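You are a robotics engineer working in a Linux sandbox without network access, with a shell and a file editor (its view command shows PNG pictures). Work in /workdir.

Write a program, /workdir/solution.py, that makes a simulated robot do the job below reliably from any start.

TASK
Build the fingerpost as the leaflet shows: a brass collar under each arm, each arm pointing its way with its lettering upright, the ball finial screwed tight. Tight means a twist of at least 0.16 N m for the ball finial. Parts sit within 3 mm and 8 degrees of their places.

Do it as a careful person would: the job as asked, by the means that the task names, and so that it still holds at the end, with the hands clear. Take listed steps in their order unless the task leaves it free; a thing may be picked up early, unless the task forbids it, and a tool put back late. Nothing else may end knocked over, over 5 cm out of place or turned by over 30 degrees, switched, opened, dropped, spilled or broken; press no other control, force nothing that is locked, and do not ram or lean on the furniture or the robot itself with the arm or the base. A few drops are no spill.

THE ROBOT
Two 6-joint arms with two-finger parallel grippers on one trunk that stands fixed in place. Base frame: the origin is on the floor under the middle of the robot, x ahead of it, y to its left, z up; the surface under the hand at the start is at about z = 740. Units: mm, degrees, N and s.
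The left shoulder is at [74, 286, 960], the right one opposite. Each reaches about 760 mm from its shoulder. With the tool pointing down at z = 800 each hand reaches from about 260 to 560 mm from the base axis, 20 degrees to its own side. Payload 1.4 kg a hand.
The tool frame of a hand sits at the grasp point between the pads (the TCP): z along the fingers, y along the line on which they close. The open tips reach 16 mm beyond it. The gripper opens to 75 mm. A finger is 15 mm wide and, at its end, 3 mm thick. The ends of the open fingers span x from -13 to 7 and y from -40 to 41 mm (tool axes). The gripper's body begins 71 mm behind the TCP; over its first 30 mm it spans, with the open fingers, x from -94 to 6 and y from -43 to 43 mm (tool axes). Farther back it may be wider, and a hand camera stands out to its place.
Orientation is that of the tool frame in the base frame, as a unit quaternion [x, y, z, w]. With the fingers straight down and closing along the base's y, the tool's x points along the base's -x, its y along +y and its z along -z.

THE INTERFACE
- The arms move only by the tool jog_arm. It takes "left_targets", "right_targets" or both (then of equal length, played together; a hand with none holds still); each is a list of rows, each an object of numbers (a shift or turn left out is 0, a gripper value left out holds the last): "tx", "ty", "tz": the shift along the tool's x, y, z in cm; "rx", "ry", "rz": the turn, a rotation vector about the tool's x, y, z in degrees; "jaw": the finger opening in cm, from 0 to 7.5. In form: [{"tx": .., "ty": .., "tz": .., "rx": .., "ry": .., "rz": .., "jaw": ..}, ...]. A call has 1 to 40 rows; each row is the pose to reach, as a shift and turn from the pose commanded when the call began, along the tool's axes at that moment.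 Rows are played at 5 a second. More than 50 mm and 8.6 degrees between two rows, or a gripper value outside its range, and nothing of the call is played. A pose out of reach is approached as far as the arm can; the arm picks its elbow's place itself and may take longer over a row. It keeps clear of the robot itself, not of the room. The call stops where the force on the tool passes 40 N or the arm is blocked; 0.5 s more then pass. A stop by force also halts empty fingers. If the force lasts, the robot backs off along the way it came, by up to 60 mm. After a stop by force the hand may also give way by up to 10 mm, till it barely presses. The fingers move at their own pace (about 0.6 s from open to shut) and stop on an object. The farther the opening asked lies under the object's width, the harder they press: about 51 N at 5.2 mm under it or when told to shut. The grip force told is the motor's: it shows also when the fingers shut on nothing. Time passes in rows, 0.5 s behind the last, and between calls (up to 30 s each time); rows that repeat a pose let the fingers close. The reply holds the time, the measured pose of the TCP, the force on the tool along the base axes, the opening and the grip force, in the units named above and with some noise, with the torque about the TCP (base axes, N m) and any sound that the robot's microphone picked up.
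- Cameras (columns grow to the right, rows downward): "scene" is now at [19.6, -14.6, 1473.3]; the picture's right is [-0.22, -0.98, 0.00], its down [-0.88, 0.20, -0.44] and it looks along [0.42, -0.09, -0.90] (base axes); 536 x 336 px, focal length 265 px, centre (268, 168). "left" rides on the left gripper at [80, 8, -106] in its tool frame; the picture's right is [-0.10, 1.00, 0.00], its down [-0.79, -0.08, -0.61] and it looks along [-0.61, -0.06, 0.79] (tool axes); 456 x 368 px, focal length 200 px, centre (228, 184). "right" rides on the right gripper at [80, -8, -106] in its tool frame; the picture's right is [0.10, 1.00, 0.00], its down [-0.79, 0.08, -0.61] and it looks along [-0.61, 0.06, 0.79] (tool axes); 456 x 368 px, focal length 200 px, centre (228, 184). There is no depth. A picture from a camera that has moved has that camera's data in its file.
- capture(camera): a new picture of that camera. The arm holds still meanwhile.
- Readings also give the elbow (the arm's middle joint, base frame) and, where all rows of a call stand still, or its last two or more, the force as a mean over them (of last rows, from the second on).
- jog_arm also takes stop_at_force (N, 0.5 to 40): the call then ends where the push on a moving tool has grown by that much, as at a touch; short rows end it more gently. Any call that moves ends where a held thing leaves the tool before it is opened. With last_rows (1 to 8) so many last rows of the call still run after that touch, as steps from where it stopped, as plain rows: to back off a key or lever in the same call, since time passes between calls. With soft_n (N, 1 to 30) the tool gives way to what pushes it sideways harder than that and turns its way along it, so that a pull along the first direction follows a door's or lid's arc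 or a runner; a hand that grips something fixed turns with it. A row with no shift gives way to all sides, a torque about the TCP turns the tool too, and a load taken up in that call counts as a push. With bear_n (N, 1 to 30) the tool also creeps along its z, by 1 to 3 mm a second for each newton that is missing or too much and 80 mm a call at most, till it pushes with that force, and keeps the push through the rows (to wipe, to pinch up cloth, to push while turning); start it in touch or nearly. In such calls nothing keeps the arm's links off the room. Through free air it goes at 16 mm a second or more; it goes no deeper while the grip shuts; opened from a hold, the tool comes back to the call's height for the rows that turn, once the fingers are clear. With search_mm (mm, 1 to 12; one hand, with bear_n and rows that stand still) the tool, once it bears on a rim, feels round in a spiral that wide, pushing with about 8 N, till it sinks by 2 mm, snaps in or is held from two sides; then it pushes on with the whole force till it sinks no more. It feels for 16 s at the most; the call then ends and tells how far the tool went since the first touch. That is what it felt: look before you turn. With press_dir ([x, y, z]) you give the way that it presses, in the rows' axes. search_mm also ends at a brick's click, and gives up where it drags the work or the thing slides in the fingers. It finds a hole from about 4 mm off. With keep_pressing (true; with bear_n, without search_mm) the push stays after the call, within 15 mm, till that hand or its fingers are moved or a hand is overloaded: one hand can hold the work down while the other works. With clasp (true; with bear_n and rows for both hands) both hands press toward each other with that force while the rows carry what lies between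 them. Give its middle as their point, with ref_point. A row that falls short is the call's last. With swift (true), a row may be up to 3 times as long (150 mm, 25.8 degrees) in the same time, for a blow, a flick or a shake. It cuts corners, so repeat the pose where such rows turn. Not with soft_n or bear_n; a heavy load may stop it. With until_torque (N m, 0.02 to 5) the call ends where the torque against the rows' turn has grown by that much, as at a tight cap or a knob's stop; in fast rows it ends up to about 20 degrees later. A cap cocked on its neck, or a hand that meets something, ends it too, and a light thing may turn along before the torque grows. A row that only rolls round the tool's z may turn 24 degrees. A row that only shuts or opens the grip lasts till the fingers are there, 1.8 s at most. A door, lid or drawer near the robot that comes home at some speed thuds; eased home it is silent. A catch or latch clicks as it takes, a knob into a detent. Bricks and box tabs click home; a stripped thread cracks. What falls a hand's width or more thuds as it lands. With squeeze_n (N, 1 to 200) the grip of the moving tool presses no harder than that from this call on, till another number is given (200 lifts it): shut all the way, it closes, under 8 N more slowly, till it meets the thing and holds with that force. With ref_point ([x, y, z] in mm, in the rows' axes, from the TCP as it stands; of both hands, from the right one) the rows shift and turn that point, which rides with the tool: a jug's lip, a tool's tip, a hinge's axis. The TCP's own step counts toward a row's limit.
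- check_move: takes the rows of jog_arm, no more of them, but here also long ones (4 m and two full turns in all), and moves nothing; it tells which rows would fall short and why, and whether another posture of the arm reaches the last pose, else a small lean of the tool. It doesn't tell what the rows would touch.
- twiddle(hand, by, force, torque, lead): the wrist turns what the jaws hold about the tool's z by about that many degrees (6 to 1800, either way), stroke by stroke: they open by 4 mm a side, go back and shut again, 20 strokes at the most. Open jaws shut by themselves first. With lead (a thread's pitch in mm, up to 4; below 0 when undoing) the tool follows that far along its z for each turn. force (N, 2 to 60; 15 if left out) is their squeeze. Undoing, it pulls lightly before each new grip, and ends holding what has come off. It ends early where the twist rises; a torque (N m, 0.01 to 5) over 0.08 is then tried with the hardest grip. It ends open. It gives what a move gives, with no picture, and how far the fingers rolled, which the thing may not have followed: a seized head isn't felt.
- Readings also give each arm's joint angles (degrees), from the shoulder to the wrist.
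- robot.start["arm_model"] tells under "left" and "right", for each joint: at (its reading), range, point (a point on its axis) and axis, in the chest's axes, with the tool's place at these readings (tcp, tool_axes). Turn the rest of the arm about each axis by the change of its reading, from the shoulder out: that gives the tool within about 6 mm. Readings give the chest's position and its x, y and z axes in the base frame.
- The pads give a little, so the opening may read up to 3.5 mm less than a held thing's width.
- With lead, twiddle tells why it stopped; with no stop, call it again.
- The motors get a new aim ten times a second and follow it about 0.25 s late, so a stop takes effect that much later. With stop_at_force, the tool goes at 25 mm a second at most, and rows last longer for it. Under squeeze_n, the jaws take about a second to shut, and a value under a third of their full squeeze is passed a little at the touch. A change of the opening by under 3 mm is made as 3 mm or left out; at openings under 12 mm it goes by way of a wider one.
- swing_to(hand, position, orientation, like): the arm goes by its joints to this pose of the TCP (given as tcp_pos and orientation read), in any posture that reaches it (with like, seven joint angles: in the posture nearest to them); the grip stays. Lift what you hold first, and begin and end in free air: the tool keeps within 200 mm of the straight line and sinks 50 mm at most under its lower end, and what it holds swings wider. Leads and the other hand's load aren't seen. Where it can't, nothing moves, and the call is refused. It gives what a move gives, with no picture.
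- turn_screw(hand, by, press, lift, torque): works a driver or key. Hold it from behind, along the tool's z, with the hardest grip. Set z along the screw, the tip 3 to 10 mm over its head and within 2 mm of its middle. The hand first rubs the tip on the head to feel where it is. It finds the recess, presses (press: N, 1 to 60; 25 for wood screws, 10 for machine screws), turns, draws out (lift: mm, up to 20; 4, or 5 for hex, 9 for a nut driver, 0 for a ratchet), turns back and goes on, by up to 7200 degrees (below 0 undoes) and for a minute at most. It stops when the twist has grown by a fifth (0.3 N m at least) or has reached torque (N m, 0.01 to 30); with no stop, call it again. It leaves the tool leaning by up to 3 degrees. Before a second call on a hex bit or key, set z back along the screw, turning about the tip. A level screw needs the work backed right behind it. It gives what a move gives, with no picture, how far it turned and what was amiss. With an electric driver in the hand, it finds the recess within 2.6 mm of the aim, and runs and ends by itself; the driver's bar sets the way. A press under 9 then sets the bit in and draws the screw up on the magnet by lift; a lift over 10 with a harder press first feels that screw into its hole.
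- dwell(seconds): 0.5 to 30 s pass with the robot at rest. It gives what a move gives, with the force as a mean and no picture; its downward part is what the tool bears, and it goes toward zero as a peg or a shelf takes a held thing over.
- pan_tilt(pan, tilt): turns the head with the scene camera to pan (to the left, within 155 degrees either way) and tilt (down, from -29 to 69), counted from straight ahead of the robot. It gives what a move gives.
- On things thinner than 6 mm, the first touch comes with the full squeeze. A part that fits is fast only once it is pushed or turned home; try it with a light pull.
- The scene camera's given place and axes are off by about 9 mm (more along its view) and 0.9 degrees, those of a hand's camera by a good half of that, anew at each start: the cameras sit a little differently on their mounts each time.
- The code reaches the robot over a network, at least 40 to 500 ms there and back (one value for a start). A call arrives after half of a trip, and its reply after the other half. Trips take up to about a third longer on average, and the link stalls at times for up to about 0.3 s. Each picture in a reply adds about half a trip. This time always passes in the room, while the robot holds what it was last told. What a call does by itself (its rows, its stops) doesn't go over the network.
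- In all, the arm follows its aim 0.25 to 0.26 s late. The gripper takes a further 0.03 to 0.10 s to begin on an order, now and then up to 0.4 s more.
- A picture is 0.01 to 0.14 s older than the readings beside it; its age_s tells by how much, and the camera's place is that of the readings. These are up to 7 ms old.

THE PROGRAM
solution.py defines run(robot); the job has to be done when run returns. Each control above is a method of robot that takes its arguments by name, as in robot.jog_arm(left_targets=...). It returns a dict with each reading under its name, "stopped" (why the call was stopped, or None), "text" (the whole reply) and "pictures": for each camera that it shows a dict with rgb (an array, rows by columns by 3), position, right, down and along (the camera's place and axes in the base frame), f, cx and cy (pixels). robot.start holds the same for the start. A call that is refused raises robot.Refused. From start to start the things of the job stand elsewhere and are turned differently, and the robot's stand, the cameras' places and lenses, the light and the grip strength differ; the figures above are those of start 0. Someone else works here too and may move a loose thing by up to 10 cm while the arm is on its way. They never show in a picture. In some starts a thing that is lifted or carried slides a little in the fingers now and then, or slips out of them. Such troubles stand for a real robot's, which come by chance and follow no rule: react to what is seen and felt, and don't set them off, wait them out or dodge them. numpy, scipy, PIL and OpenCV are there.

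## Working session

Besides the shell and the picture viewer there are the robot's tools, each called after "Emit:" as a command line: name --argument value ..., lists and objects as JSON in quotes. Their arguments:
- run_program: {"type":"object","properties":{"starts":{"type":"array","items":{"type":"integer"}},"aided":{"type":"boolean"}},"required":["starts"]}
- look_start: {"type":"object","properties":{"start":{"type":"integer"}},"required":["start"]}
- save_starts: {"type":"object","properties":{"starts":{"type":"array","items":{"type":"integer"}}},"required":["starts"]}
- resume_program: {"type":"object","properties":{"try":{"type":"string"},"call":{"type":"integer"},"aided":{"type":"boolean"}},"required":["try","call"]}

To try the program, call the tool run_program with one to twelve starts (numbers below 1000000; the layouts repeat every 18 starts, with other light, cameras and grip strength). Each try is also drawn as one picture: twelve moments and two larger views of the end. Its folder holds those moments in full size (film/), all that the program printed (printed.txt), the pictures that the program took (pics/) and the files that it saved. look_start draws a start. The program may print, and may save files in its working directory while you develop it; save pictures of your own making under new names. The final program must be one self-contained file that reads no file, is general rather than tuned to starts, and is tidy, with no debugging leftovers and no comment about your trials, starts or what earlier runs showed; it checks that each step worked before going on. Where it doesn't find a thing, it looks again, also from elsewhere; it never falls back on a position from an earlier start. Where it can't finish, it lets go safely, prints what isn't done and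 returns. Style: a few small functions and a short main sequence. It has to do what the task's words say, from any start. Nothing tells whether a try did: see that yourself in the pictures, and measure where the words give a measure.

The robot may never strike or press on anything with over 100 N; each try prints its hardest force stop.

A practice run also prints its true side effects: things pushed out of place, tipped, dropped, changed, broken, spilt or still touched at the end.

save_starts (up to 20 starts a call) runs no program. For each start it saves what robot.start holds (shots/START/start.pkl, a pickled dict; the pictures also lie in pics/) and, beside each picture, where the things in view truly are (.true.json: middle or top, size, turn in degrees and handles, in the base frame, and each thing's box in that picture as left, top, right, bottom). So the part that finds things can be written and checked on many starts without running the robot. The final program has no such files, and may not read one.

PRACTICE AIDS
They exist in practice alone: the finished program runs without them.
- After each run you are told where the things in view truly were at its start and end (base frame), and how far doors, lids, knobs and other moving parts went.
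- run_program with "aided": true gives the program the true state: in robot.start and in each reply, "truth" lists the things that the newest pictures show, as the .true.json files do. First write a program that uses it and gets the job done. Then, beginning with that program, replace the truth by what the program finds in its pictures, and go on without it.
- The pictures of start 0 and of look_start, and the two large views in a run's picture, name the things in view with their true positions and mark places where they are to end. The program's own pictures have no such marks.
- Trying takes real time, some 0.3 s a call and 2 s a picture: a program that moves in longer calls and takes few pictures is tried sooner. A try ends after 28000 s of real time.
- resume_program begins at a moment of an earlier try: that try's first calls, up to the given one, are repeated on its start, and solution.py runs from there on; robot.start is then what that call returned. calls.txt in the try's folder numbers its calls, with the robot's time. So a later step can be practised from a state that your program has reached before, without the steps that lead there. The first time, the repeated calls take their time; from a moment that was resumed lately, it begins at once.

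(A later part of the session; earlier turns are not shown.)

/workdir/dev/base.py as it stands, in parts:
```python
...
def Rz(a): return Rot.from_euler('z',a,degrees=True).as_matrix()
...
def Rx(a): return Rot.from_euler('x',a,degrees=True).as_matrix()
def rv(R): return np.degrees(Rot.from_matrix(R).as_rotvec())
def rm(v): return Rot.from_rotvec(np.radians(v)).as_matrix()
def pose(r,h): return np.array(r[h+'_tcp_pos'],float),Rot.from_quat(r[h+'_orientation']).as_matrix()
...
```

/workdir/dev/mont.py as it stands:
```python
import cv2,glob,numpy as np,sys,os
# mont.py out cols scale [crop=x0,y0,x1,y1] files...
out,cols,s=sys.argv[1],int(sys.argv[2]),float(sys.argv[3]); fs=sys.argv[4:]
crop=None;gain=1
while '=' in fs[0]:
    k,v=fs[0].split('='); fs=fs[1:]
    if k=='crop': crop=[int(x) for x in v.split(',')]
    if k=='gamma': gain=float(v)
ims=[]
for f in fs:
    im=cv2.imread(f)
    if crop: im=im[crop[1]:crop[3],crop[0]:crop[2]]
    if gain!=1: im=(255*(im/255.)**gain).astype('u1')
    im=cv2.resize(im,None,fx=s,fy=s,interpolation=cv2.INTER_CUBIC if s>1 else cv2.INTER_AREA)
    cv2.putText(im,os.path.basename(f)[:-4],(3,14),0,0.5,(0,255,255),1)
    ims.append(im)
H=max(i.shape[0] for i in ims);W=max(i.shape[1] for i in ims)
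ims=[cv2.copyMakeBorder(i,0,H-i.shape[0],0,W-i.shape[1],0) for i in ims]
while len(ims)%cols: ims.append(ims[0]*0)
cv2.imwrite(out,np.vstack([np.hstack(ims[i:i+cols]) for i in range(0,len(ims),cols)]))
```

Emit:
run_program --starts '[0,4,22]' --aided true

```text
start 0: the program crashed; ended at 112 s after 135 calls; force stops 0; side effects: none; picture: runs/005_start0/film.png
truly, at the start (base frame, mm): iron signpost foot middle [417.0, -120.0, 762.0], turned 105.0 degrees; square post middle [388.0, -340.0, 758.0], turned 90.0 degrees; brass collar middle [491.0, -276.0, 746.0], turned 131.0 degrees; blue sign arm middle [436.0, 268.0, 757.0], turned -94.0 degrees; brass collar middle [298.0, -470.0, 750.0], turned 90.0 degrees; yellow sign arm middle [263.0, 279.0, 757.0], turned -94.0 degrees; brass collar middle [388.0, -410.0, 750.0], turned 90.0 degrees; green sign arm middle [646.0, 355.0, 753.0], turned 60.0 degrees; brass collar middle [388.0, -470.0, 750.0], turned 90.0 degrees; red sign arm middle [321.0, 275.0, 757.0], turned -94.0 degrees; brass collar middle [495.0, -374.0, 750.0], turned -175.0 degrees; white sign arm middle [379.0, 271.0, 757.0], turned -94.0 degrees; ball finial middle [514.0, -483.0, 759.0], turned 48.0 degrees; collar tray middle [388.0, -405.0, 746.0], turned -90.0 degrees; sign arm tray middle [379.0, 270.0, 746.0], turned -94.0 degrees; fingerpost leaflet middle [701.0, -101.0, 873.0], turned -98.0 degrees
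truly, at the end (base frame, mm): iron signpost foot middle [417.0, -120.0, 762.0], turned 105.0 degrees; square post middle [388.0, -340.0, 758.0], turned 90.0 degrees; brass collar middle [491.0, -276.0, 746.0], turned 131.0 degrees; blue sign arm middle [436.0, 268.0, 757.0], turned -94.0 degrees; brass collar middle [298.0, -470.0, 750.0], turned 90.0 degrees; yellow sign arm middle [263.0, 279.0, 757.0], turned -94.0 degrees; brass collar middle [388.0, -410.0, 750.0], turned 90.0 degrees; green sign arm middle [646.0, 355.0, 753.0], turned 60.0 degrees; brass collar middle [388.0, -470.0, 750.0], turned 90.0 degrees; red sign arm middle [321.0, 275.0, 757.0], turned -94.0 degrees; brass collar middle [495.0, -374.0, 750.0], turned -175.0 degrees; white sign arm middle [379.0, 271.0, 757.0], turned -94.0 degrees; ball finial middle [514.0, -483.0, 759.0], turned 48.0 degrees; collar tray middle [388.0, -405.0, 746.0], turned -90.0 degrees; fingerpost leaflet middle [701.0, -101.0, 873.0], turned -98.0 degrees; sign arm tray middle [379.0, 270.0, 746.0], turned -94.0 degrees
left 78.77459335327148 55.6 [-33.   10.7 105.3  64.    0.   84.3] [33.0, 10.7, 0.0, 105.2, 64.1, 90.0, -84.3]
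right 156.75126338005066 111.4 [ 10.9  21.8  83.6  65.9 -12.2   0.5] [10.9, 21.7, 0.0, 83.7, 65.8, 102.2, 0.6]
Traceback (most recent call last):
  File "solution.py", line 24, in run
    h='right'; go(h,[400,-100,1000],DOWN); r=robot.dwell(seconds=1); p0,R0=pose(r,h); print(p0)
               ~~^^^^^^^^^^^^^^^^^^^^^^^^
  File "solution.py", line 7, in go
    return robot.swing_to(hand=h,position=[float(v) for v in p],orientation=Rot.from_matrix(R).as_quat().tolist())
           ~~~~~~~~~~~~~~^^^^^^^^^^^^^^^^^^^^^^^^^^^^^^^^^^^^^^^^^^^^^^^^^^^^^^^^^^^^^^^^^^^^^^^^^^^^^^^^^^^^^^^^^
Refused: it found no way there; nothing moved

start 4: the program crashed; ended at 137 s after 135 calls; force stops 0; side effects: none; picture: runs/005_start4/film.png
truly, at the start (base frame, mm): iron signpost foot middle [441.0, 95.0, 762.0], turned 28.0 degrees; square post middle [438.0, -290.0, 758.0], turned 90.0 degrees; brass collar middle [507.0, -142.0, 746.0], turned -21.0 degrees; blue sign arm middle [500.0, 346.0, 757.0], turned -87.0 degrees; brass collar middle [348.0, -420.0, 750.0], turned 90.0 degrees; yellow sign arm middle [326.0, 338.0, 757.0], turned -87.0 degrees; brass collar middle [438.0, -360.0, 750.0], turned 90.0 degrees; green sign arm middle [625.0, 165.0, 753.0], turned -108.0 degrees; brass collar middle [438.0, -420.0, 750.0], turned 90.0 degrees; red sign arm middle [384.0, 341.0, 757.0], turned -87.0 degrees; brass collar middle [438.0, -193.0, 746.0], turned -146.0 degrees; white sign arm middle [442.0, 343.0, 757.0], turned -87.0 degrees; ball finial middle [571.0, -445.0, 759.0], turned -1.0 degrees; collar tray middle [438.0, -355.0, 746.0], turned -90.0 degrees; sign arm tray middle [442.0, 342.0, 746.0], turned -87.0 degrees; orange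 t-shirt middle [597.0, -640.0, 775.0], its own corners (two of the hem, then the upper outer ends) [[516.0, -635.0, 742.0], [592.0, -617.0, 741.0], [613.0, -738.0, 741.0], [536.0, -567.0, 743.0]], the middle of its top edge [689.0, -693.0, 742.0], 17% lying open
truly, at the end (base frame, mm): iron signpost foot middle [441.0, 95.0, 762.0], turned 28.0 degrees; square post middle [438.0, -290.0, 758.0], turned 90.0 degrees; brass collar middle [507.0, -142.0, 746.0], turned -21.0 degrees; blue sign arm middle [500.0, 346.0, 757.0], turned -87.0 degrees; brass collar middle [348.0, -420.0, 750.0], turned 90.0 degrees; yellow sign arm middle [326.0, 338.0, 757.0], turned -87.0 degrees; brass collar middle [438.0, -360.0, 750.0], turned 90.0 degrees; green sign arm middle [625.0, 165.0, 753.0], turned -108.0 degrees; brass collar middle [438.0, -420.0, 750.0], turned 90.0 degrees; red sign arm middle [384.0, 341.0, 757.0], turned -87.0 degrees; brass collar middle [438.0, -193.0, 746.0], turned -146.0 degrees; white sign arm middle [442.0, 343.0, 757.0], turned -87.0 degrees; ball finial middle [571.0, -445.0, 759.0], turned -1.0 degrees; collar tray middle [438.0, -355.0, 746.0], turned -90.0 degrees; sign arm tray middle [442.0, 342.0, 746.0], turned -87.0 degrees; fingerpost leaflet middle [797.0, -57.0, 873.0], turned -90.0 degrees
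left 90.90114307403564 67.8 [-33.   11.1 104.8  64.4  -0.2  84.3] [33.0, 11.2, 0.0, 104.8, 64.5, 89.9, -84.2]
right 175.80337262153625 136.5 [ 10.9  21.4  84.3  65.2 -12.1   0.6] [10.9, 21.3, 0.0, 84.4, 65.2, 102.0, 0.5]
Traceback (most recent call last):
  File "solution.py", line 24, in run
    h='right'; go(h,[400,-100,1000],DOWN); r=robot.dwell(seconds=1); p0,R0=pose(r,h); print(p0)
               ~~^^^^^^^^^^^^^^^^^^^^^^^^
  File "solution.py", line 7, in go
    return robot.swing_to(hand=h,position=[float(v) for v in p],orientation=Rot.from_matrix(R).as_quat().tolist())
           ~~~~~~~~~~~~~~^^^^^^^^^^^^^^^^^^^^^^^^^^^^^^^^^^^^^^^^^^^^^^^^^^^^^^^^^^^^^^^^^^^^^^^^^^^^^^^^^^^^^^^^^
Refused: it found no way there; nothing moved

start 22: the program crashed; ended at 120 s after 135 calls; force stops 0; side effects: none; picture: runs/005_start22/film.png
truly, at the start (base frame, mm): iron signpost foot middle [441.0, 95.0, 762.0], turned 28.0 degrees; square post middle [438.0, -290.0, 758.0], turned 90.0 degrees; brass collar middle [507.0, -142.0, 746.0], turned -21.0 degrees; blue sign arm middle [500.0, 346.0, 757.0], turned -87.0 degrees; brass collar middle [348.0, -420.0, 750.0], turned 90.0 degrees; yellow sign arm middle [326.0, 338.0, 757.0], turned -87.0 degrees; brass collar middle [438.0, -360.0, 750.0], turned 90.0 degrees; green sign arm middle [625.0, 165.0, 753.0], turned -108.0 degrees; brass collar middle [438.0, -420.0, 750.0], turned 90.0 degrees; red sign arm middle [384.0, 341.0, 757.0], turned -87.0 degrees; brass collar middle [438.0, -193.0, 746.0], turned -146.0 degrees; white sign arm middle [442.0, 343.0, 757.0], turned -87.0 degrees; ball finial middle [571.0, -445.0, 759.0], turned -1.0 degrees; collar tray middle [438.0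, -355.0, 746.0], turned -90.0 degrees; sign arm tray middle [442.0, 342.0, 746.0], turned -87.0 degrees; orange t-shirt middle [597.0, -640.0, 775.0], its own corners (two of the hem, then the upper outer ends) [[516.0, -635.0, 742.0], [592.0, -617.0, 741.0], [613.0, -738.0, 741.0], [536.0, -567.0, 743.0]], the middle of its top edge [689.0, -693.0, 742.0], 17% lying open
truly, at the end (base frame, mm): iron signpost foot middle [441.0, 95.0, 762.0], turned 28.0 degrees; square post middle [438.0, -290.0, 758.0], turned 90.0 degrees; brass collar middle [507.0, -142.0, 746.0], turned -21.0 degrees; blue sign arm middle [500.0, 346.0, 757.0], turned -87.0 degrees; brass collar middle [348.0, -420.0, 750.0], turned 90.0 degrees; yellow sign arm middle [326.0, 338.0, 757.0], turned -87.0 degrees; brass collar middle [438.0, -360.0, 750.0], turned 90.0 degrees; green sign arm middle [625.0, 165.0, 753.0], turned -108.0 degrees; brass collar middle [438.0, -420.0, 750.0], turned 90.0 degrees; red sign arm middle [384.0, 341.0, 757.0], turned -87.0 degrees; brass collar middle [438.0, -193.0, 746.0], turned -146.0 degrees; white sign arm middle [442.0, 343.0, 757.0], turned -87.0 degrees; ball finial middle [571.0, -445.0, 759.0], turned -1.0 degrees; collar tray middle [438.0, -355.0, 746.0], turned -90.0 degrees; sign arm tray middle [442.0, 342.0, 746.0], turned -87.0 degrees; fingerpost leaflet middle [797.0, -57.0, 873.0], turned -90.0 degrees
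left 83.9150459766388 59.2 [-33.   11.2 104.6  64.8  -0.2  84.4] [32.9, 11.2, 0.0, 104.7, 64.7, 89.8, -84.4]
right 163.56866121292114 119.2 [ 10.9  21.3  84.3  65.  -12.    0.4] [10.9, 21.2, 0.0, 84.4, 65.0, 102.0, 0.4]
Traceback (most recent call last):
  File "solution.py", line 24, in run
    h='right'; go(h,[400,-100,1000],DOWN); r=robot.dwell(seconds=1); p0,R0=pose(r,h); print(p0)
               ~~^^^^^^^^^^^^^^^^^^^^^^^^
  File "solution.py", line 7, in go
    return robot.swing_to(hand=h,position=[float(v) for v in p],orientation=Rot.from_matrix(R).as_quat().tolist())
           ~~~~~~~~~~~~~~^^^^^^^^^^^^^^^^^^^^^^^^^^^^^^^^^^^^^^^^^^^^^^^^^^^^^^^^^^^^^^^^^^^^^^^^^^^^^^^^^^^^^^^^^
Refused: it found no way there; nothing moved
```

```bash
cd /workdir; ls runs; cat runs/*start22/printed.txt
```

```text
002_start1
003_start0
004_start0
005_start0
005_start22
005_start4
left 83.9150459766388 59.2 [-33.   11.2 104.6  64.8  -0.2  84.4] [32.9, 11.2, 0.0, 104.7, 64.7, 89.8, -84.4]
right 163.56866121292114 119.2 [ 10.9  21.3  84.3  65.  -12.    0.4] [10.9, 21.2, 0.0, 84.4, 65.0, 102.0, 0.4]
Traceback (most recent call last):
  File "solution.py", line 24, in run
    h='right'; go(h,[400,-100,1000],DOWN); r=robot.dwell(seconds=1); p0,R0=pose(r,h); print(p0)
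               ~~^^^^^^^^^^^^^^^^^^^^^^^^
  File "solution.py", line 7, in go
    return robot.swing_to(hand=h,position=[float(v) for v in p],orientation=Rot.from_matrix(R).as_quat().tolist())
           ~~~~~~~~~~~~~~^^^^^^^^^^^^^^^^^^^^^^^^^^^^^^^^^^^^^^^^^^^^^^^^^^^^^^^^^^^^^^^^^^^^^^^^^^^^^^^^^^^^^^^^^
Refused: it found no way there; nothing moved
```

```bash
cd /workdir; cat > dev/cal1.py <<'E'
from base import *
from scipy.optimize import least_squares
import sys,itertools
def camRP(pic): 
    M=np.array([pic['right'],pic['down'],pic['along']]).T; u,_,v=np.linalg.svd(M); return u@v,np.array(pic['position'])
def corners(t):
    c=np.array(list(itertools.product([-.5,.5],repeat=3)))*t['size']
    return c@Rz(t['yaw']).T+t['centre']
def things(tr):
    if isinstance(tr,dict): tr=tr.get('things',tr)
    return tr
if __name__=='__main__':
    st,log=pickle.load(open(sys.argv[1],'rb'))
    print(str(log[0][4]['truth'])[:900]); print(str(log[0][3]['truth'])[:300])
E
cd dev; python cal1.py ../runs/005_start0/log.pkl
```

```text
[{'name': 'iron signpost foot', 'centre': [417.0, -120.0, 762.0], 'size': [120.0, 120.0, 44.0], 'yaw': 105.0, 'tilt': 0, 'foot_top_z': [740.0, 784.0]}, {'name': 'square post', 'centre': [388.0, -340.0, 758.0], 'size': [12.0, 12.0, 230.0], 'yaw': 90.0, 'tilt': 90, 'foot_top_z': [752.0, 764.0]}, {'name': 'brass collar', 'centre': [491.0, -276.0, 746.0], 'size': [26.0, 26.0, 12.0], 'yaw': 131.0, 'tilt': 0, 'foot_top_z': [740.0, 752.0]}, {'name': 'blue sign arm', 'centre': [436.0, 268.0, 757.0], 'size': [142.0, 24.0, 26.0], 'yaw': -94.0, 'tilt': 0, 'foot_top_z': [744.0, 770.0]}, {'name': 'brass collar', 'centre': [298.0, -470.0, 750.0], 'size': [26.0, 26.0, 12.0], 'yaw': 90.0, 'tilt': 0, 'foot_top_z': [744.0, 756.0]}, {'name': 'yellow sign arm', 'centre':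 [263.0, 279.0, 757.0], 'size': [142.0, 24.0, 26.0], 'yaw': -94.0, 'tilt': 0, 'foot_top_z': [744.0, 770.0]}, {'name': 'brass collar', 'cent
[{'name': 'iron signpost foot', 'centre': [417.0, -120.0, 762.0], 'size': [120.0, 120.0, 44.0], 'yaw': 105.0, 'tilt': 0, 'foot_top_z': [740.0, 784.0]}, {'name': 'square post', 'centre': [388.0, -340.0, 758.0], 'size': [12.0, 12.0, 230.0], 'yaw': 90.0, 'tilt': 90, 'foot_top_z': [752.0, 764.0]}, {'nam
```

```bash
cd /workdir; cat > dev/vis0.py <<'E'
from base import *
import cv2
from scipy.optimize import least_squares
class View:
    def __init__(s,pic):
        M=np.array([pic['right'],pic['down'],pic['along']],float).T; u,_,v=np.linalg.svd(M)
        s.R,s.p=u@v,np.array(pic['position'],float); s.f=pic['f']; s.c=np.array([pic['cx'],pic['cy']])-0.5
        s.rgb=np.asarray(pic['rgb']); s.img=cv2.GaussianBlur(np.sqrt(s.rgb.astype('f4')/255+.01),(0,0),0.6); s.free=None; s.k=0
    def px(s,P,R=None,p=None):
        Q=(P-(s.p if p is None else p))@(s.R if R is None else R); x=Q[...,:2]/np.maximum(Q[...,2:],1)
        return s.c+s.f*x*(1+s.k*(x*x).sum(-1,keepdims=True))
def prism(poly,z0,z1,R=np.eye(3),p=0,hole=False):
    """edges (a,b,n1,n2) and planes of a convex prism with ccw outline poly"""
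    poly=np.array(poly,float); n=len(poly); E=[];N=[]
    for i in range(n):
        d=poly[(i+1)%n]-poly[i]; N.append(np.r_[d[1],-d[0],0]/np.hypot(*d))
    up=np.array([0,0,1.])
    for i in range(n):
        a,b=poly[i],poly[(i+1)%n]
        if hole: E.append((np.r_[a,z1],np.r_[b,z1],up,up)); continue
        E+= [(np.r_[a,z1],np.r_[b,z1],up,N[i]),(np.r_[a,z0],np.r_[b,z0],-up,N[i]),(np.r_[a,z0],np.r_[a,z1],N[i-1],N[i])]
    E=np.array(E)@R.T; E[:,:2]+=p
    if hole: return E,None
    PN=np.array(N+[up,-up]); PP=np.array([np.r_[a,0] for a in poly]+[up*z1,up*z0])@R.T+p; PN=PN@R.T
    return E,(PN,(PN*PP).sum(1))
def rect(a,b,x=0,y=0): return [(x+a/2,y+b/2),(x-a/2,y+b/2),(x-a/2,y-b/2),(x+a/2,y-b/2)]
def circ(r,n=24): a=np.arange(n)*2*np.pi/n; return np.c_[np.cos(a),np.sin(a)]*r*(1+(np.pi/n)**2/3)
def samples(parts,v,step=3):
    """indices (edge, fraction) of the visible sample points"""
    E=np.vstack([e for e,_ in parts])
    f1=((v.p-E[:,0])*E[:,2]).sum(1)>0; f2=((v.p-E[:,0])*E[:,3]).sum(1)>0
    smooth=((E[:,2]*E[:,3]).sum(1)>0.9)&~(np.abs(E[:,2]-E[:,3]).sum(1)<1e-9)
    vis=np.where(smooth,f1^f2,f1|f2)
    L=np.minimum(np.linalg.norm(v.px(E[:,0])-v.px(E[:,1]),axis=1),400)
    n=np.where(vis,np.maximum(1,(L/step).astype(int)),0)
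    i=np.repeat(np.arange(len(E)),n); t=np.concatenate([(np.arange(k)+1)/(k+1) for k in n])
    P=E[i,0]+(E[i,1]-E[i,0])*t[:,None]; u=v.px(P); H,W=v.rgb.shape[:2]
    ok=(u[:,0]>3)&(u[:,0]<W-4)&(u[:,1]>3)&(u[:,1]<H-4)&((P-v.p)@v.R[:,2]>20)
    if v.free is not None: ok&=v.free[np.clip(u[:,1].astype(int),0,H-1),np.clip(u[:,0].astype(int),0,W-1)]
    D=v.p-P; D/=np.linalg.norm(D,axis=1)[:,None]
    for _,pl in parts:
        if pl is None: continue
        a=D@pl[0].T; b=pl[1]-0.15-P@pl[0].T; a=np.where(abs(a)<1e-9,1e-9,a); s=b/a
        lo=np.where(a<0,s,0).max(1); hi=np.where(a>0,s,1e9).min(1); ok&=~(lo<hi)
    return i[ok],t[ok]
def points(parts,i,t):
    E=np.vstack([e for e,_ in parts]); d=E[i,1]-E[i,0]
    return E[i,0]+d*t[:,None],d/np.linalg.norm(d,axis=1)[:,None]
def profile(v,P,T,r):
    u=v.px(P); t=v.px(P+T*.3)-u; t/=np.linalg.norm(t,axis=1)[:,None]+1e-9; n=np.c_[-t[:,1],t[:,0]]
    o=np.arange(-r-1,r+1.01,.5); g=0
    for k in (-1,0,1):
        q=(u+k*t)[:,None]+n[:,None]*o[None,:,None]
        g=g+cv2.remap(v.img,q[...,0].astype('f4'),q[...,1].astype('f4'),cv2.INTER_CUBIC,borderMode=cv2.BORDER_REPLICATE)/3
    return u,n,o[1:-1],np.linalg.norm(g[:,2:]-g[:,:-2],axis=2)
def match(v,P,T,r):
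    u,n,o,m=profile(v,P,T,r)
    a,b,c=m[:,:-2],m[:,1:-1],m[:,2:]; o=o[1:-1]
    sc=np.where((b>=a)&(b>=c)&(b>0.02),np.sqrt(b)*np.exp(-.5*(o/(r*.7))**2),0); j=sc.argmax(1); k=np.arange(len(j))
    a,b,c=a[k,j],b[k,j],c[k,j]; d=o[j]+.25*(a-c)/np.minimum(a-2*b+c,-1e-6)
    return u+n*d[:,None],n,np.where(sc[k,j]>0,np.minimum(b/.08,1),0)
def align(v,P,T,r):
    gx=cv2.Sobel(v.img,cv2.CV_32F,1,0)/4; gy=cv2.Sobel(v.img,cv2.CV_32F,0,1)/4
    u=v.px(P); t=v.px(P+T*.3)-u; b=np.round(np.arctan2(t[:,1],t[:,0])/np.pi*8).astype(int)%8; S=0
    for k in range(8):
        a=k*np.pi/8; m=np.linalg.norm(-np.sin(a)*gx+np.cos(a)*gy,axis=2)-np.linalg.norm(np.cos(a)*gx+np.sin(a)*gy,axis=2)
        m=np.pad(cv2.GaussianBlur(np.clip(m,0,.15),(0,0),1.5),r+1)
        for x,y in np.round(u[b==k]).astype(int): S=S+m[y+1:y+2*r+2,x+1:x+2*r+2]
    y,x=np.unravel_index(S.argmax(),S.shape); return np.array([x-r,y-r])
def draw(v,P,s=2,col=(0,255,0),im=None):
    if im is None: im=cv2.resize((255*(v.rgb[...,::-1]/255.)**.7).astype('u1'),None,fx=s,fy=s,interpolation=cv2.INTER_CUBIC)
    for x,y in (v.px(P)+.5)*s-.5: cv2.circle(im,(int(round(x)),int(round(y))),0 if s<3 else 1,col,-1)
    return im
E
cat > dev/cal1.py <<'E'
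from vis0 import *
import sys
D0=dict(pl=120,pt=14,bo=40,bh=44,ho=13,hub=24,hh=26,hho=13,bt=12,b0=1,b1=25,tip=12,co=13,ci=9,ch=12,pw=12,p0=-115,p1=115)
def world(tr,D):
    out=[]
    for t in tr:
        n=t['name']
        if 'size' not in t: continue
        R=Rz(t['yaw']); p=np.r_[t['centre'][:2],t['foot_top_z'][0]]
        if 'foot' in n: out+=[prism(rect(D['pl'],D['pl']),0,D['pt'],R,p),prism(rect(D['bo'],D['bo']),D['pt'],D['bh'],R,p),prism(rect(D['ho'],D['ho']),0,D['bh'],R,p,True)]
        elif n.endswith('sign arm'):
            b0,b1=D['b0'],D['b1']
            out+=[prism(rect(D['hub'],D['hub'],-59),0,D['hh'],R,p),prism(rect(D['hho'],D['hho'],-59),0,D['hh'],R,p,True),
              prism([(-47,b0),(71-D['tip'],b0),(71,(b0+b1)/2),(71-D['tip'],b1),(-47,b1)],-D['bt']/2,D['bt']/2,R@Rx(90),p)]
        elif n=='brass collar': out+=[prism(circ(D['co']),0,D['ch'],R,p),prism(circ(D['ci']),0,D['ch'],R,p,True)]
        elif n=='square post': out+=[prism(rect(D['pw'],D['pw']),D['p0'],D['p1'],R@Rx(90),np.array(t['centre']))]
    return out
def finger_free(h):
    m=np.ones((368,456),'u1'); 
    pts=np.array([(40,368),(40,280),(165,155),(180,160),(180,262),(268,262),(268,160),(285,160),(395,280),(395,368)])
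    if h=='left': pts[:,1]+=np.array([0,0,5,0,0,0,-8,-8,0,0]); pts[:,0]+=0
    cv2.fillPoly(m,[pts],0); return cv2.erode(m,np.ones((13,13)))>0
def solve(v,parts):
    for it,r in enumerate((35,8,8,5,5,3,2,2)):
        i,t=samples(parts,v); P,T=points(parts,i,t)
        if len(P)<60: return None
        if it==0:
            d=align(v,P,T,r); v.R=v.R@rm(np.degrees([d[1],-d[0],0])/v.f*.8); i,t=samples(parts,v); P,T=points(parts,i,t)
            d=align(v,P,T,12); v.R=v.R@rm(np.degrees([d[1],-d[0],0])/v.f*.8); continue
        q,n,w=match(v,P,T,r)
        f=lambda x:np.r_[w*((v.px(P,v.R@rm(x[:3]),v.p+x[3:])-q)*n).sum(1),x[3:]*.05]
        x=least_squares(f,np.zeros(6),loss='cauchy',f_scale=r/5).x; res=f(x)[:-6]
        v.R,v.p=v.R@rm(x[:3]),v.p+x[3:]
    return P,np.mean((abs(res)<.7)&(w>.3))
def load(run):
    st,log=pickle.load(open(run+'/log.pkl','rb')); tr={}
    for e in log:
        for t in e[4]['truth']: tr[(t['name'],tuple(t['centre']))]=t
    return st,log,list(tr.values())
if __name__=='__main__':
    st,log,tr=load(sys.argv[1]); parts=world(tr,D0); out=[]
    for k,(h,p,R,r,c) in enumerate(log):
        v=View(c['pictures'][h]); v.free=finger_free(h); R0,p0=v.R,v.p
        s=solve(v,parts)
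        if s is None: continue
        pm,Rm=pose(r,h); dR=v.R@R0.T; tcp=v.p+dR@(pm-p0)
        out.append((k,h,v.R,v.p,s[1],len(s[0])))
        if k%4==0: print(k,h,len(s[0]),'%.2f'%s[1],'cmd-read',np.round(pm-p,1),np.round(rv(Rm@R.T),1),'rot(tool)',np.round(Rm.T@rv(dR),1),'tcp err',np.round(tcp-pm,1))
        cv2.imwrite(f'/tmp/o{k:02d}.png',draw(v,s[0]))
    pickle.dump(out,open(sys.argv[1]+'/cams.pkl','wb'))
E
cd dev; time python cal1.py ../runs/005_start0; python mont.py v.png 2 1 crop=0,0,912,560 /tmp/o04.png /tmp/o08.png /tmp/o28.png /tmp/o32.png
```

```text
Traceback (most recent call last):
  File "/workdir/dev/cal1.py", line 44, in <module>
    s=solve(v,parts)
  File "/workdir/dev/cal1.py", line 34, in solve
    return P,np.mean((abs(res)<.7)&(w>.3))
                     ~~~~~~~~~~~~~^^~~~~~
ValueError: operands could not be broadcast together with shapes (724,) (727,) 

real	0m1.088s
user	0m1.051s
sys	0m0.156s
[ WARN:0@0.008] global loadsave.cpp:275 findDecoder imread_('/tmp/o04.png'): can't open/read file: check file path/integrity
Traceback (most recent call last):
  File "/workdir/dev/mont.py", line 12, in <module>
    if crop: im=im[crop[1]:crop[3],crop[0]:crop[2]]
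                ~~^^^^^^^^^^^^^^^^^^^^^^^^^^^^^^^^^
TypeError: 'NoneType' object is not subscriptable
```

View /workdir/dev/v.png

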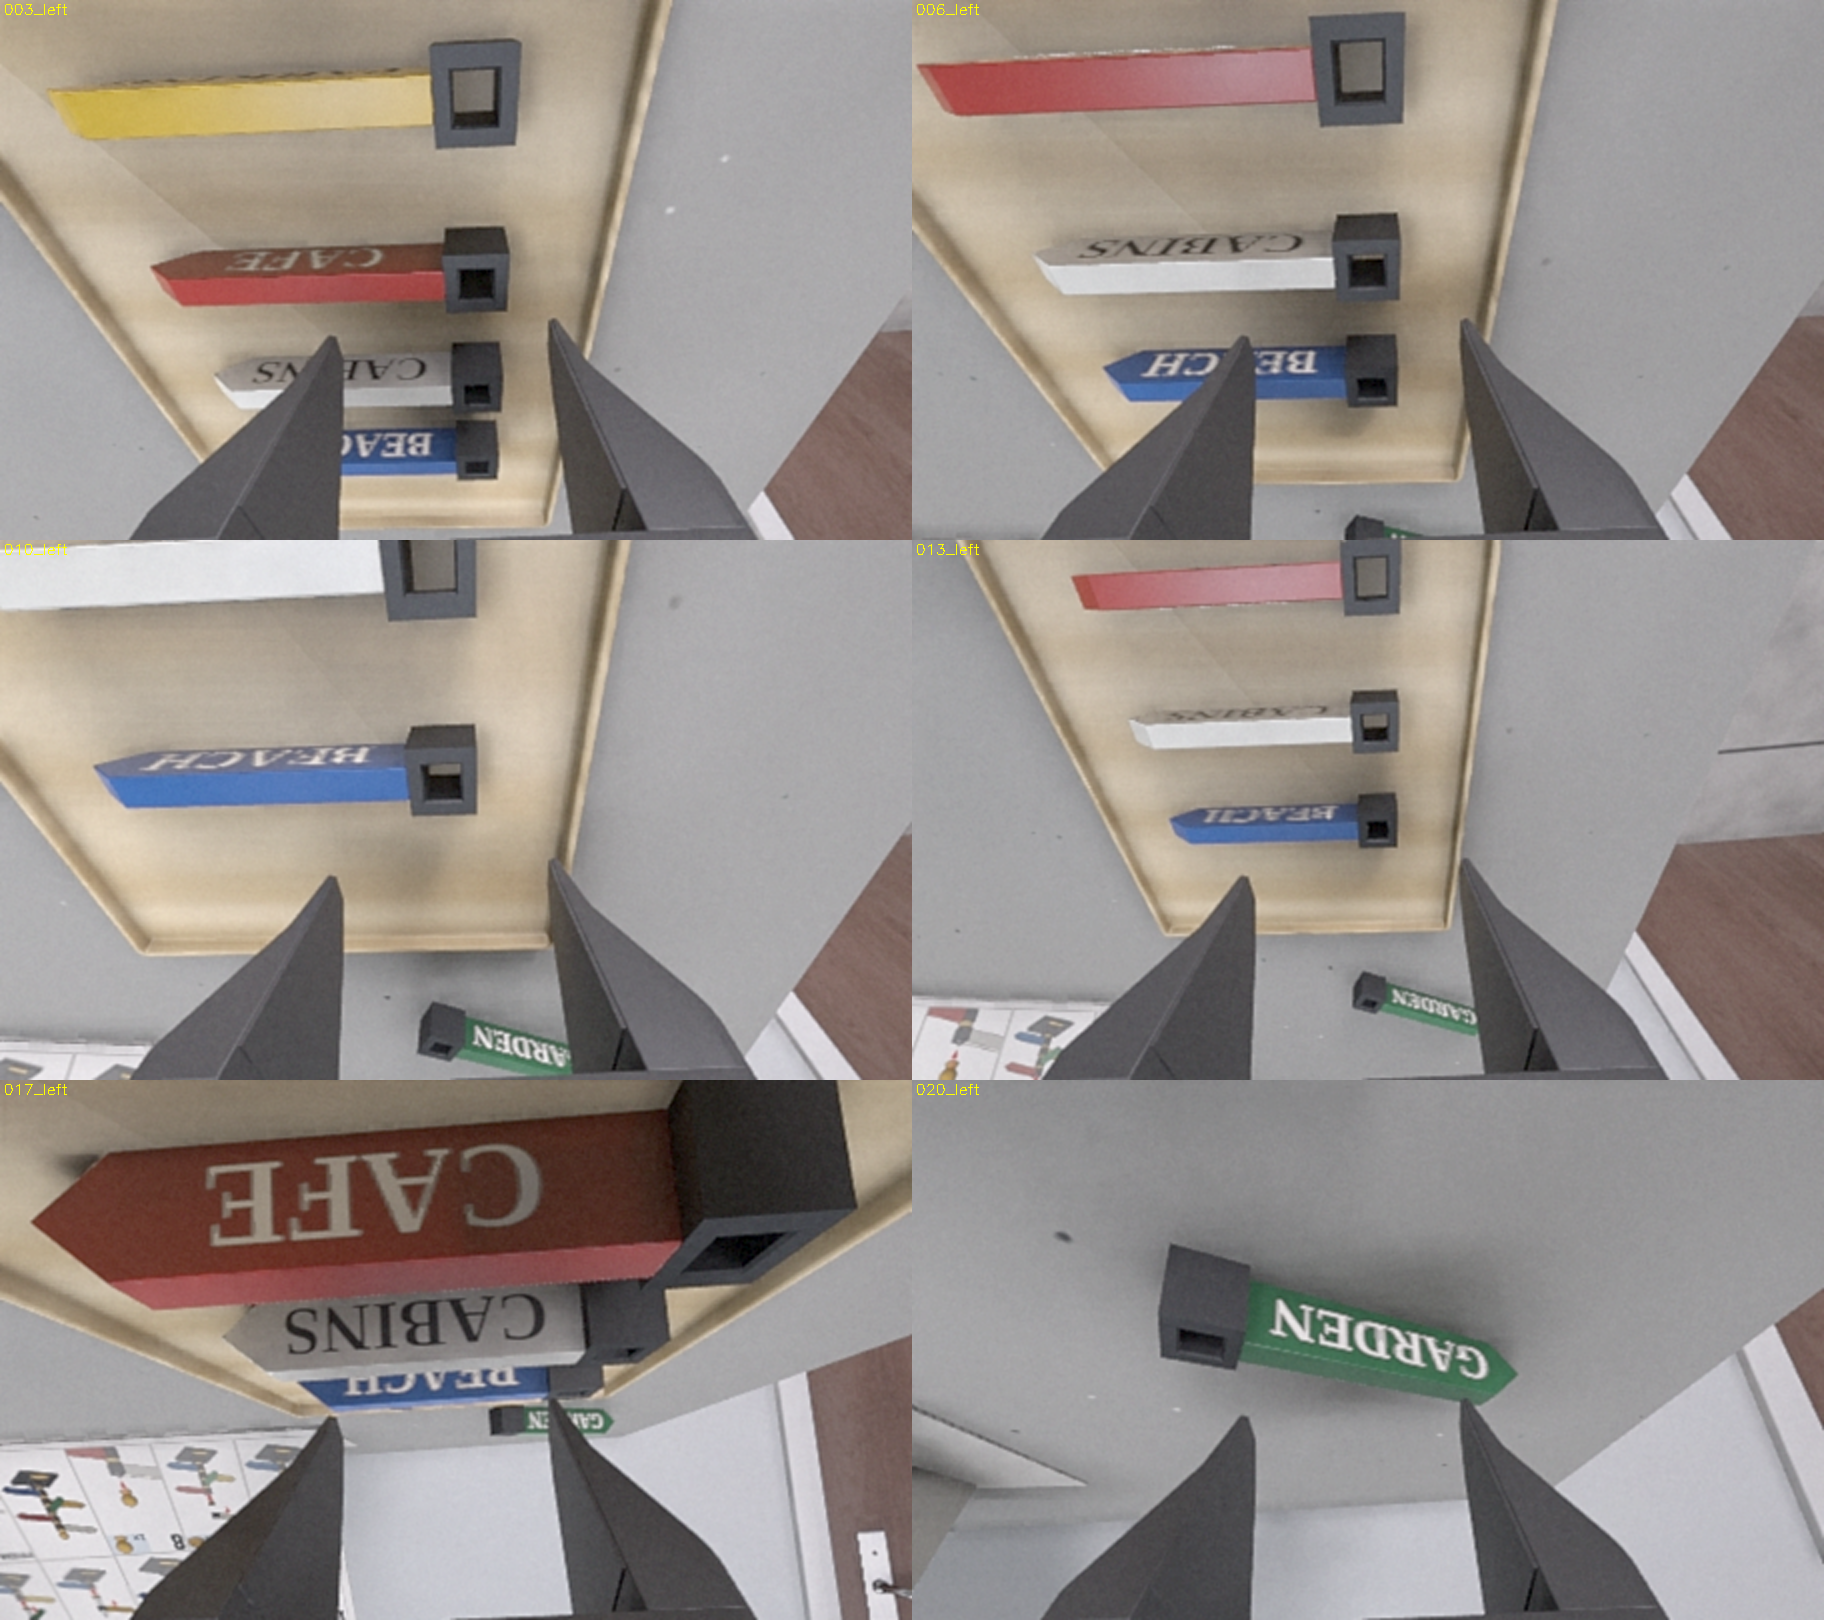

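```bash
cd /workdir/dev; sed -i 's/res=f(x)\[:-6\]/res=f(x)[:-3]/' cal1.py; rm v.png; time python cal1.py ../runs/005_start0; python mont.py v.png 2 0.8 crop=0,0,912,560 /tmp/o04.png /tmp/o08.png /tmp/o28.png /tmp/o32.png
```

```text
0 left 727 0.72 cmd-read [ 1.6  0.5 -0.4] [0.4 0.  0.5] rot(tool) [ 0.5 -1.7  0.7] tcp err [2.8 4.5 0.7]
4 left 432 0.71 cmd-read [ 3.2  2.  -1.5] [ 0.4 -0.6  0.2] rot(tool) [ 0.4 -1.4 -0.1] tcp err [3.5 5.4 2.8]
8 left 557 0.59 cmd-read [-0.1 -1.  -1.5] [ 0.3  0.3 -0.3] rot(tool) [2.1 0.9 0.4] tcp err [ -4.6 -21.3  -4.6]
12 left 861 0.78 cmd-read [ 0.7 -0.4 -0.7] [0.1 0.1 0.3] rot(tool) [-1.1 -0.7  0.8] tcp err [ 6.2 -2.7  1.5]
16 left 713 0.75 cmd-read [ 1.3 -0.6 -1.4] [-0.3  0.3 -0.2] rot(tool) [ 1.9 -1.4  0.2] tcp err [ 1.9  2.5 -0.4]
20 left 469 0.72 cmd-read [-1.1 -0.6  1. ] [-0.3  0.  -0. ] rot(tool) [ 1.5 -1.9  0.3] tcp err [-0.5 -3.4 -2.8]
24 right 515 0.75 cmd-read [-0.8  0.3 -0.5] [-0.2 -0.1  0.5] rot(tool) [-2.5  0.7 -2.5] tcp err [-8.1  3.1 -1. ]
28 right 422 0.69 cmd-read [2.4 0.4 2.3] [-0.2 -0.9  0.5] rot(tool) [-2.1  0.2 -2.6] tcp err [-6.3  3.7 -1.2]
32 right 615 0.71 cmd-read [ 1.9  0.3 -0.7] [-0.2  0.1  0.2] rot(tool) [ 1.1 -1.7 -2.7] tcp err [-6.4  1.3 -1.7]
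36 right 502 0.70 cmd-read [ 2.6 -1.6 -2.7] [-0.6 -0.1 -0.1] rot(tool) [-1.8  0.2 -2.5] tcp err [-4.5  1.9  1. ]
40 right 507 0.45 cmd-read [-2.6 -0.3  1.8] [-0.3  0.2 -0.4] rot(tool) [ 6.7  1.2 -2.1] tcp err [-12.5  -0.8  12.7]
real	0m28.558s
user	0m41.523s
sys	0m1.824s
```

View /workdir/dev/v.png

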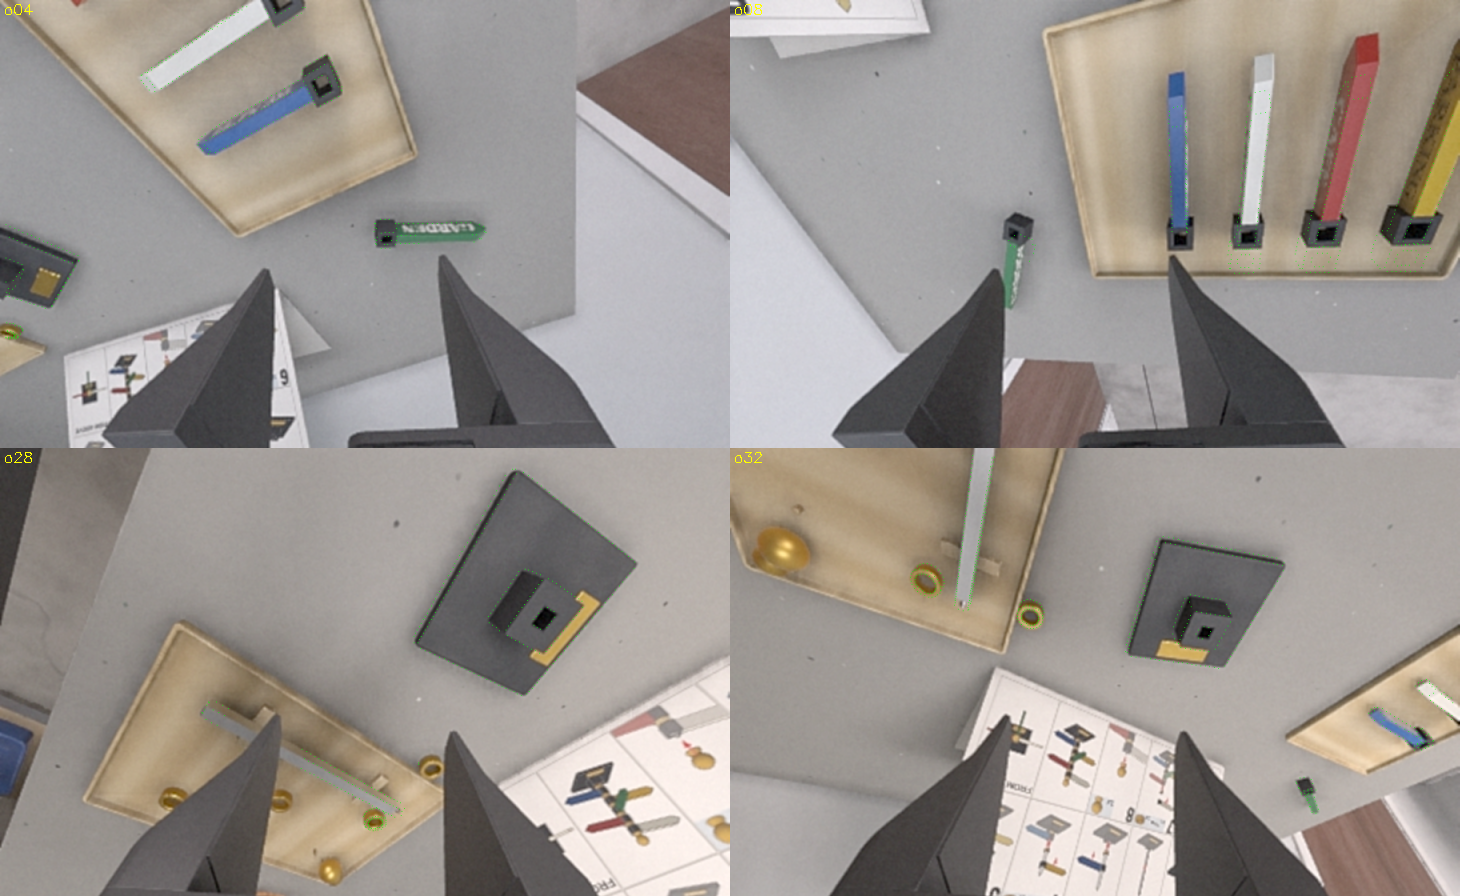

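```bash
cd /workdir/dev; export OMP_NUM_THREADS=1 OPENBLAS_NUM_THREADS=1; (python cal1.py ../runs/005_start4 >/dev/null & python cal1.py ../runs/005_start22 > /dev/null; wait)
cat > cal2.py <<'E'
from cal1 import *
import copy
run=sys.argv[1]
st,log,tr=load(run); cams=[c for c in pickle.load(open(run+'/cams.pkl','rb')) if c[4]>.62]
tr=[t for t in tr if 'size' in t and any(k in t['name'] for k in('foot','post','collar','sign arm')) and 'tray' not in t['name'] and 'leaf' not in t['name']]
V=[]
for k,h,R,p,_,_ in cams:
    v=View(log[k][4]['pictures'][h]); v.free=finger_free(h); v.R,v.p=R,p; v.f0=v.f; v.c0=v.c; v.h=h; V.append(v)
keys=[k for k in D0 if k not in()]; nk=len(keys); no=len(tr)
g=np.zeros(nk+3*no+8)
def build(g):
    D={k:D0[k]+g[i] for i,k in enumerate(keys)}; t2=copy.deepcopy(tr)
    for j,t in enumerate(t2): t['centre'][0]+=g[nk+3*j]; t['centre'][1]+=g[nk+3*j+1]; t['yaw']+=g[nk+3*j+2]
    return world(t2,D)
def intr(g):
    for v in V:
        a=g[-8:-4] if v.h=='left' else g[-4:]; v.f=v.f0+a[0]; v.c=v.c0+a[1:3]; v.k=a[3]*.01
sig=np.r_[np.ones(nk)*3,np.ones(3*no)*.3,np.ones(8)*5]; sig[[keys.index(k) for k in('pl','bh')]]=.1
for it in range(7):
    parts=build(g); intr(g); M=[]
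    for v in V:
        i,t=samples(parts,v); P,T=points(parts,i,t); M.append((i,t)+match(v,P,T,2))
    def res(g):
        parts=build(g); intr(g); E=np.vstack([e for e,_ in parts])
        return np.concatenate([((v.px(E[i,0]+(E[i,1]-E[i,0])*t[:,None])-q)*n).sum(1) for v,(i,t,q,n,w) in zip(V,M)])
    r0=res(g); W=np.concatenate([m[4] for m in M])/np.sqrt(1+(r0/.3)**2)
    J=np.zeros((len(r0),len(g)+6*len(V)))
    for j in range(len(g)): e=g.copy(); e[j]+=.01; J[:,j]=(res(e)-r0)/.01
    intr(g); o=0
    for a,(v,(i,t,q,n,w)) in enumerate(zip(V,M)):
        P,_=points(parts,i,t); u=v.px(P)
        for j in range(6):
            x=np.zeros(6); x[j]=.01; J[o:o+len(i),len(g)+6*a+j]=((v.px(P,v.R@rm(x[:3]),v.p+x[3:])-u)*n).sum(1)/.01
        o+=len(i)
    A=J*W[:,None]; H=A.T@A; b=-A.T@(r0*W); H[range(len(g)),range(len(g))]+=1/sig**2; b[:len(g)]-=g/sig**2
    d=np.linalg.solve(H,b); g+=d[:len(g)]
    for a,v in enumerate(V): x=d[len(g)+6*a:][:6]; v.R=v.R@rm(x[:3]); v.p=v.p+x[3:]
print(len(V),'med res',np.median(abs(r0)),{k:float(round(D0[k]+g[i],2)) for i,k in enumerate(keys)},np.round(g[-8:],2))
C=np.linalg.inv(H)
pickle.dump([(c[0],v.h,v.R,v.p,np.linalg.inv(H[len(g)+6*a:len(g)+6*a+6,len(g)+6*a:len(g)+6*a+6])) for a,(c,v) in enumerate(zip(cams,V))],open(run+'/cams2.pkl','wb'))
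E
time (for s in 0 4 22; do python cal2.py ../runs/005_start$s; done)
```

```text
37 med res 0.23813003012257694 {'pl': 119.8, 'pt': 12.0, 'bo': 38.17, 'bh': 43.81, 'ho': 12.21, 'hub': 23.72, 'hh': 24.73, 'hho': 12.19, 'bt': 11.89, 'b0': -0.02, 'b1': 24.84, 'tip': 14.48, 'co': 12.56, 'ci': 8.58, 'ch': 10.42, 'pw': 12.2, 'p0': -114.17, 'p1': 112.87} [ 0.06 -0.07 -0.32  0.24  1.05 -0.06 -0.09  0.3 ]
37 med res 0.21907598249641216 {'pl': 119.66, 'pt': 11.62, 'bo': 37.96, 'bh': 43.77, 'ho': 12.12, 'hub': 23.72, 'hh': 24.74, 'hho': 12.17, 'bt': 11.79, 'b0': -0.06, 'b1': 24.59, 'tip': 14.73, 'co': 12.64, 'ci': 8.53, 'ch': 10.37, 'pw': 12.34, 'p0': -114.48, 'p1': 112.39} [-0.4  -0.18 -0.99  0.23  0.48 -0.22 -0.11  0.27]
39 med res 0.22031056738054916 {'pl': 119.65, 'pt': 11.5, 'bo': 37.86, 'bh': 43.77, 'ho': 12.32, 'hub': 23.63, 'hh': 24.76, 'hho': 11.99, 'bt': 11.83, 'b0': -0.2, 'b1': 24.6, 'tip': 14.75, 'co': 12.66, 'ci': 8.82, 'ch': 10.63, 'pw': 12.16, 'p0': -113.77, 'p1': 111.94} [-0.71 -0.32 -1.29  0.13  0.49 -0.07  0.21  0.13]
real	0m48.771s
user	0m46.005s
sys	0m2.741s
```

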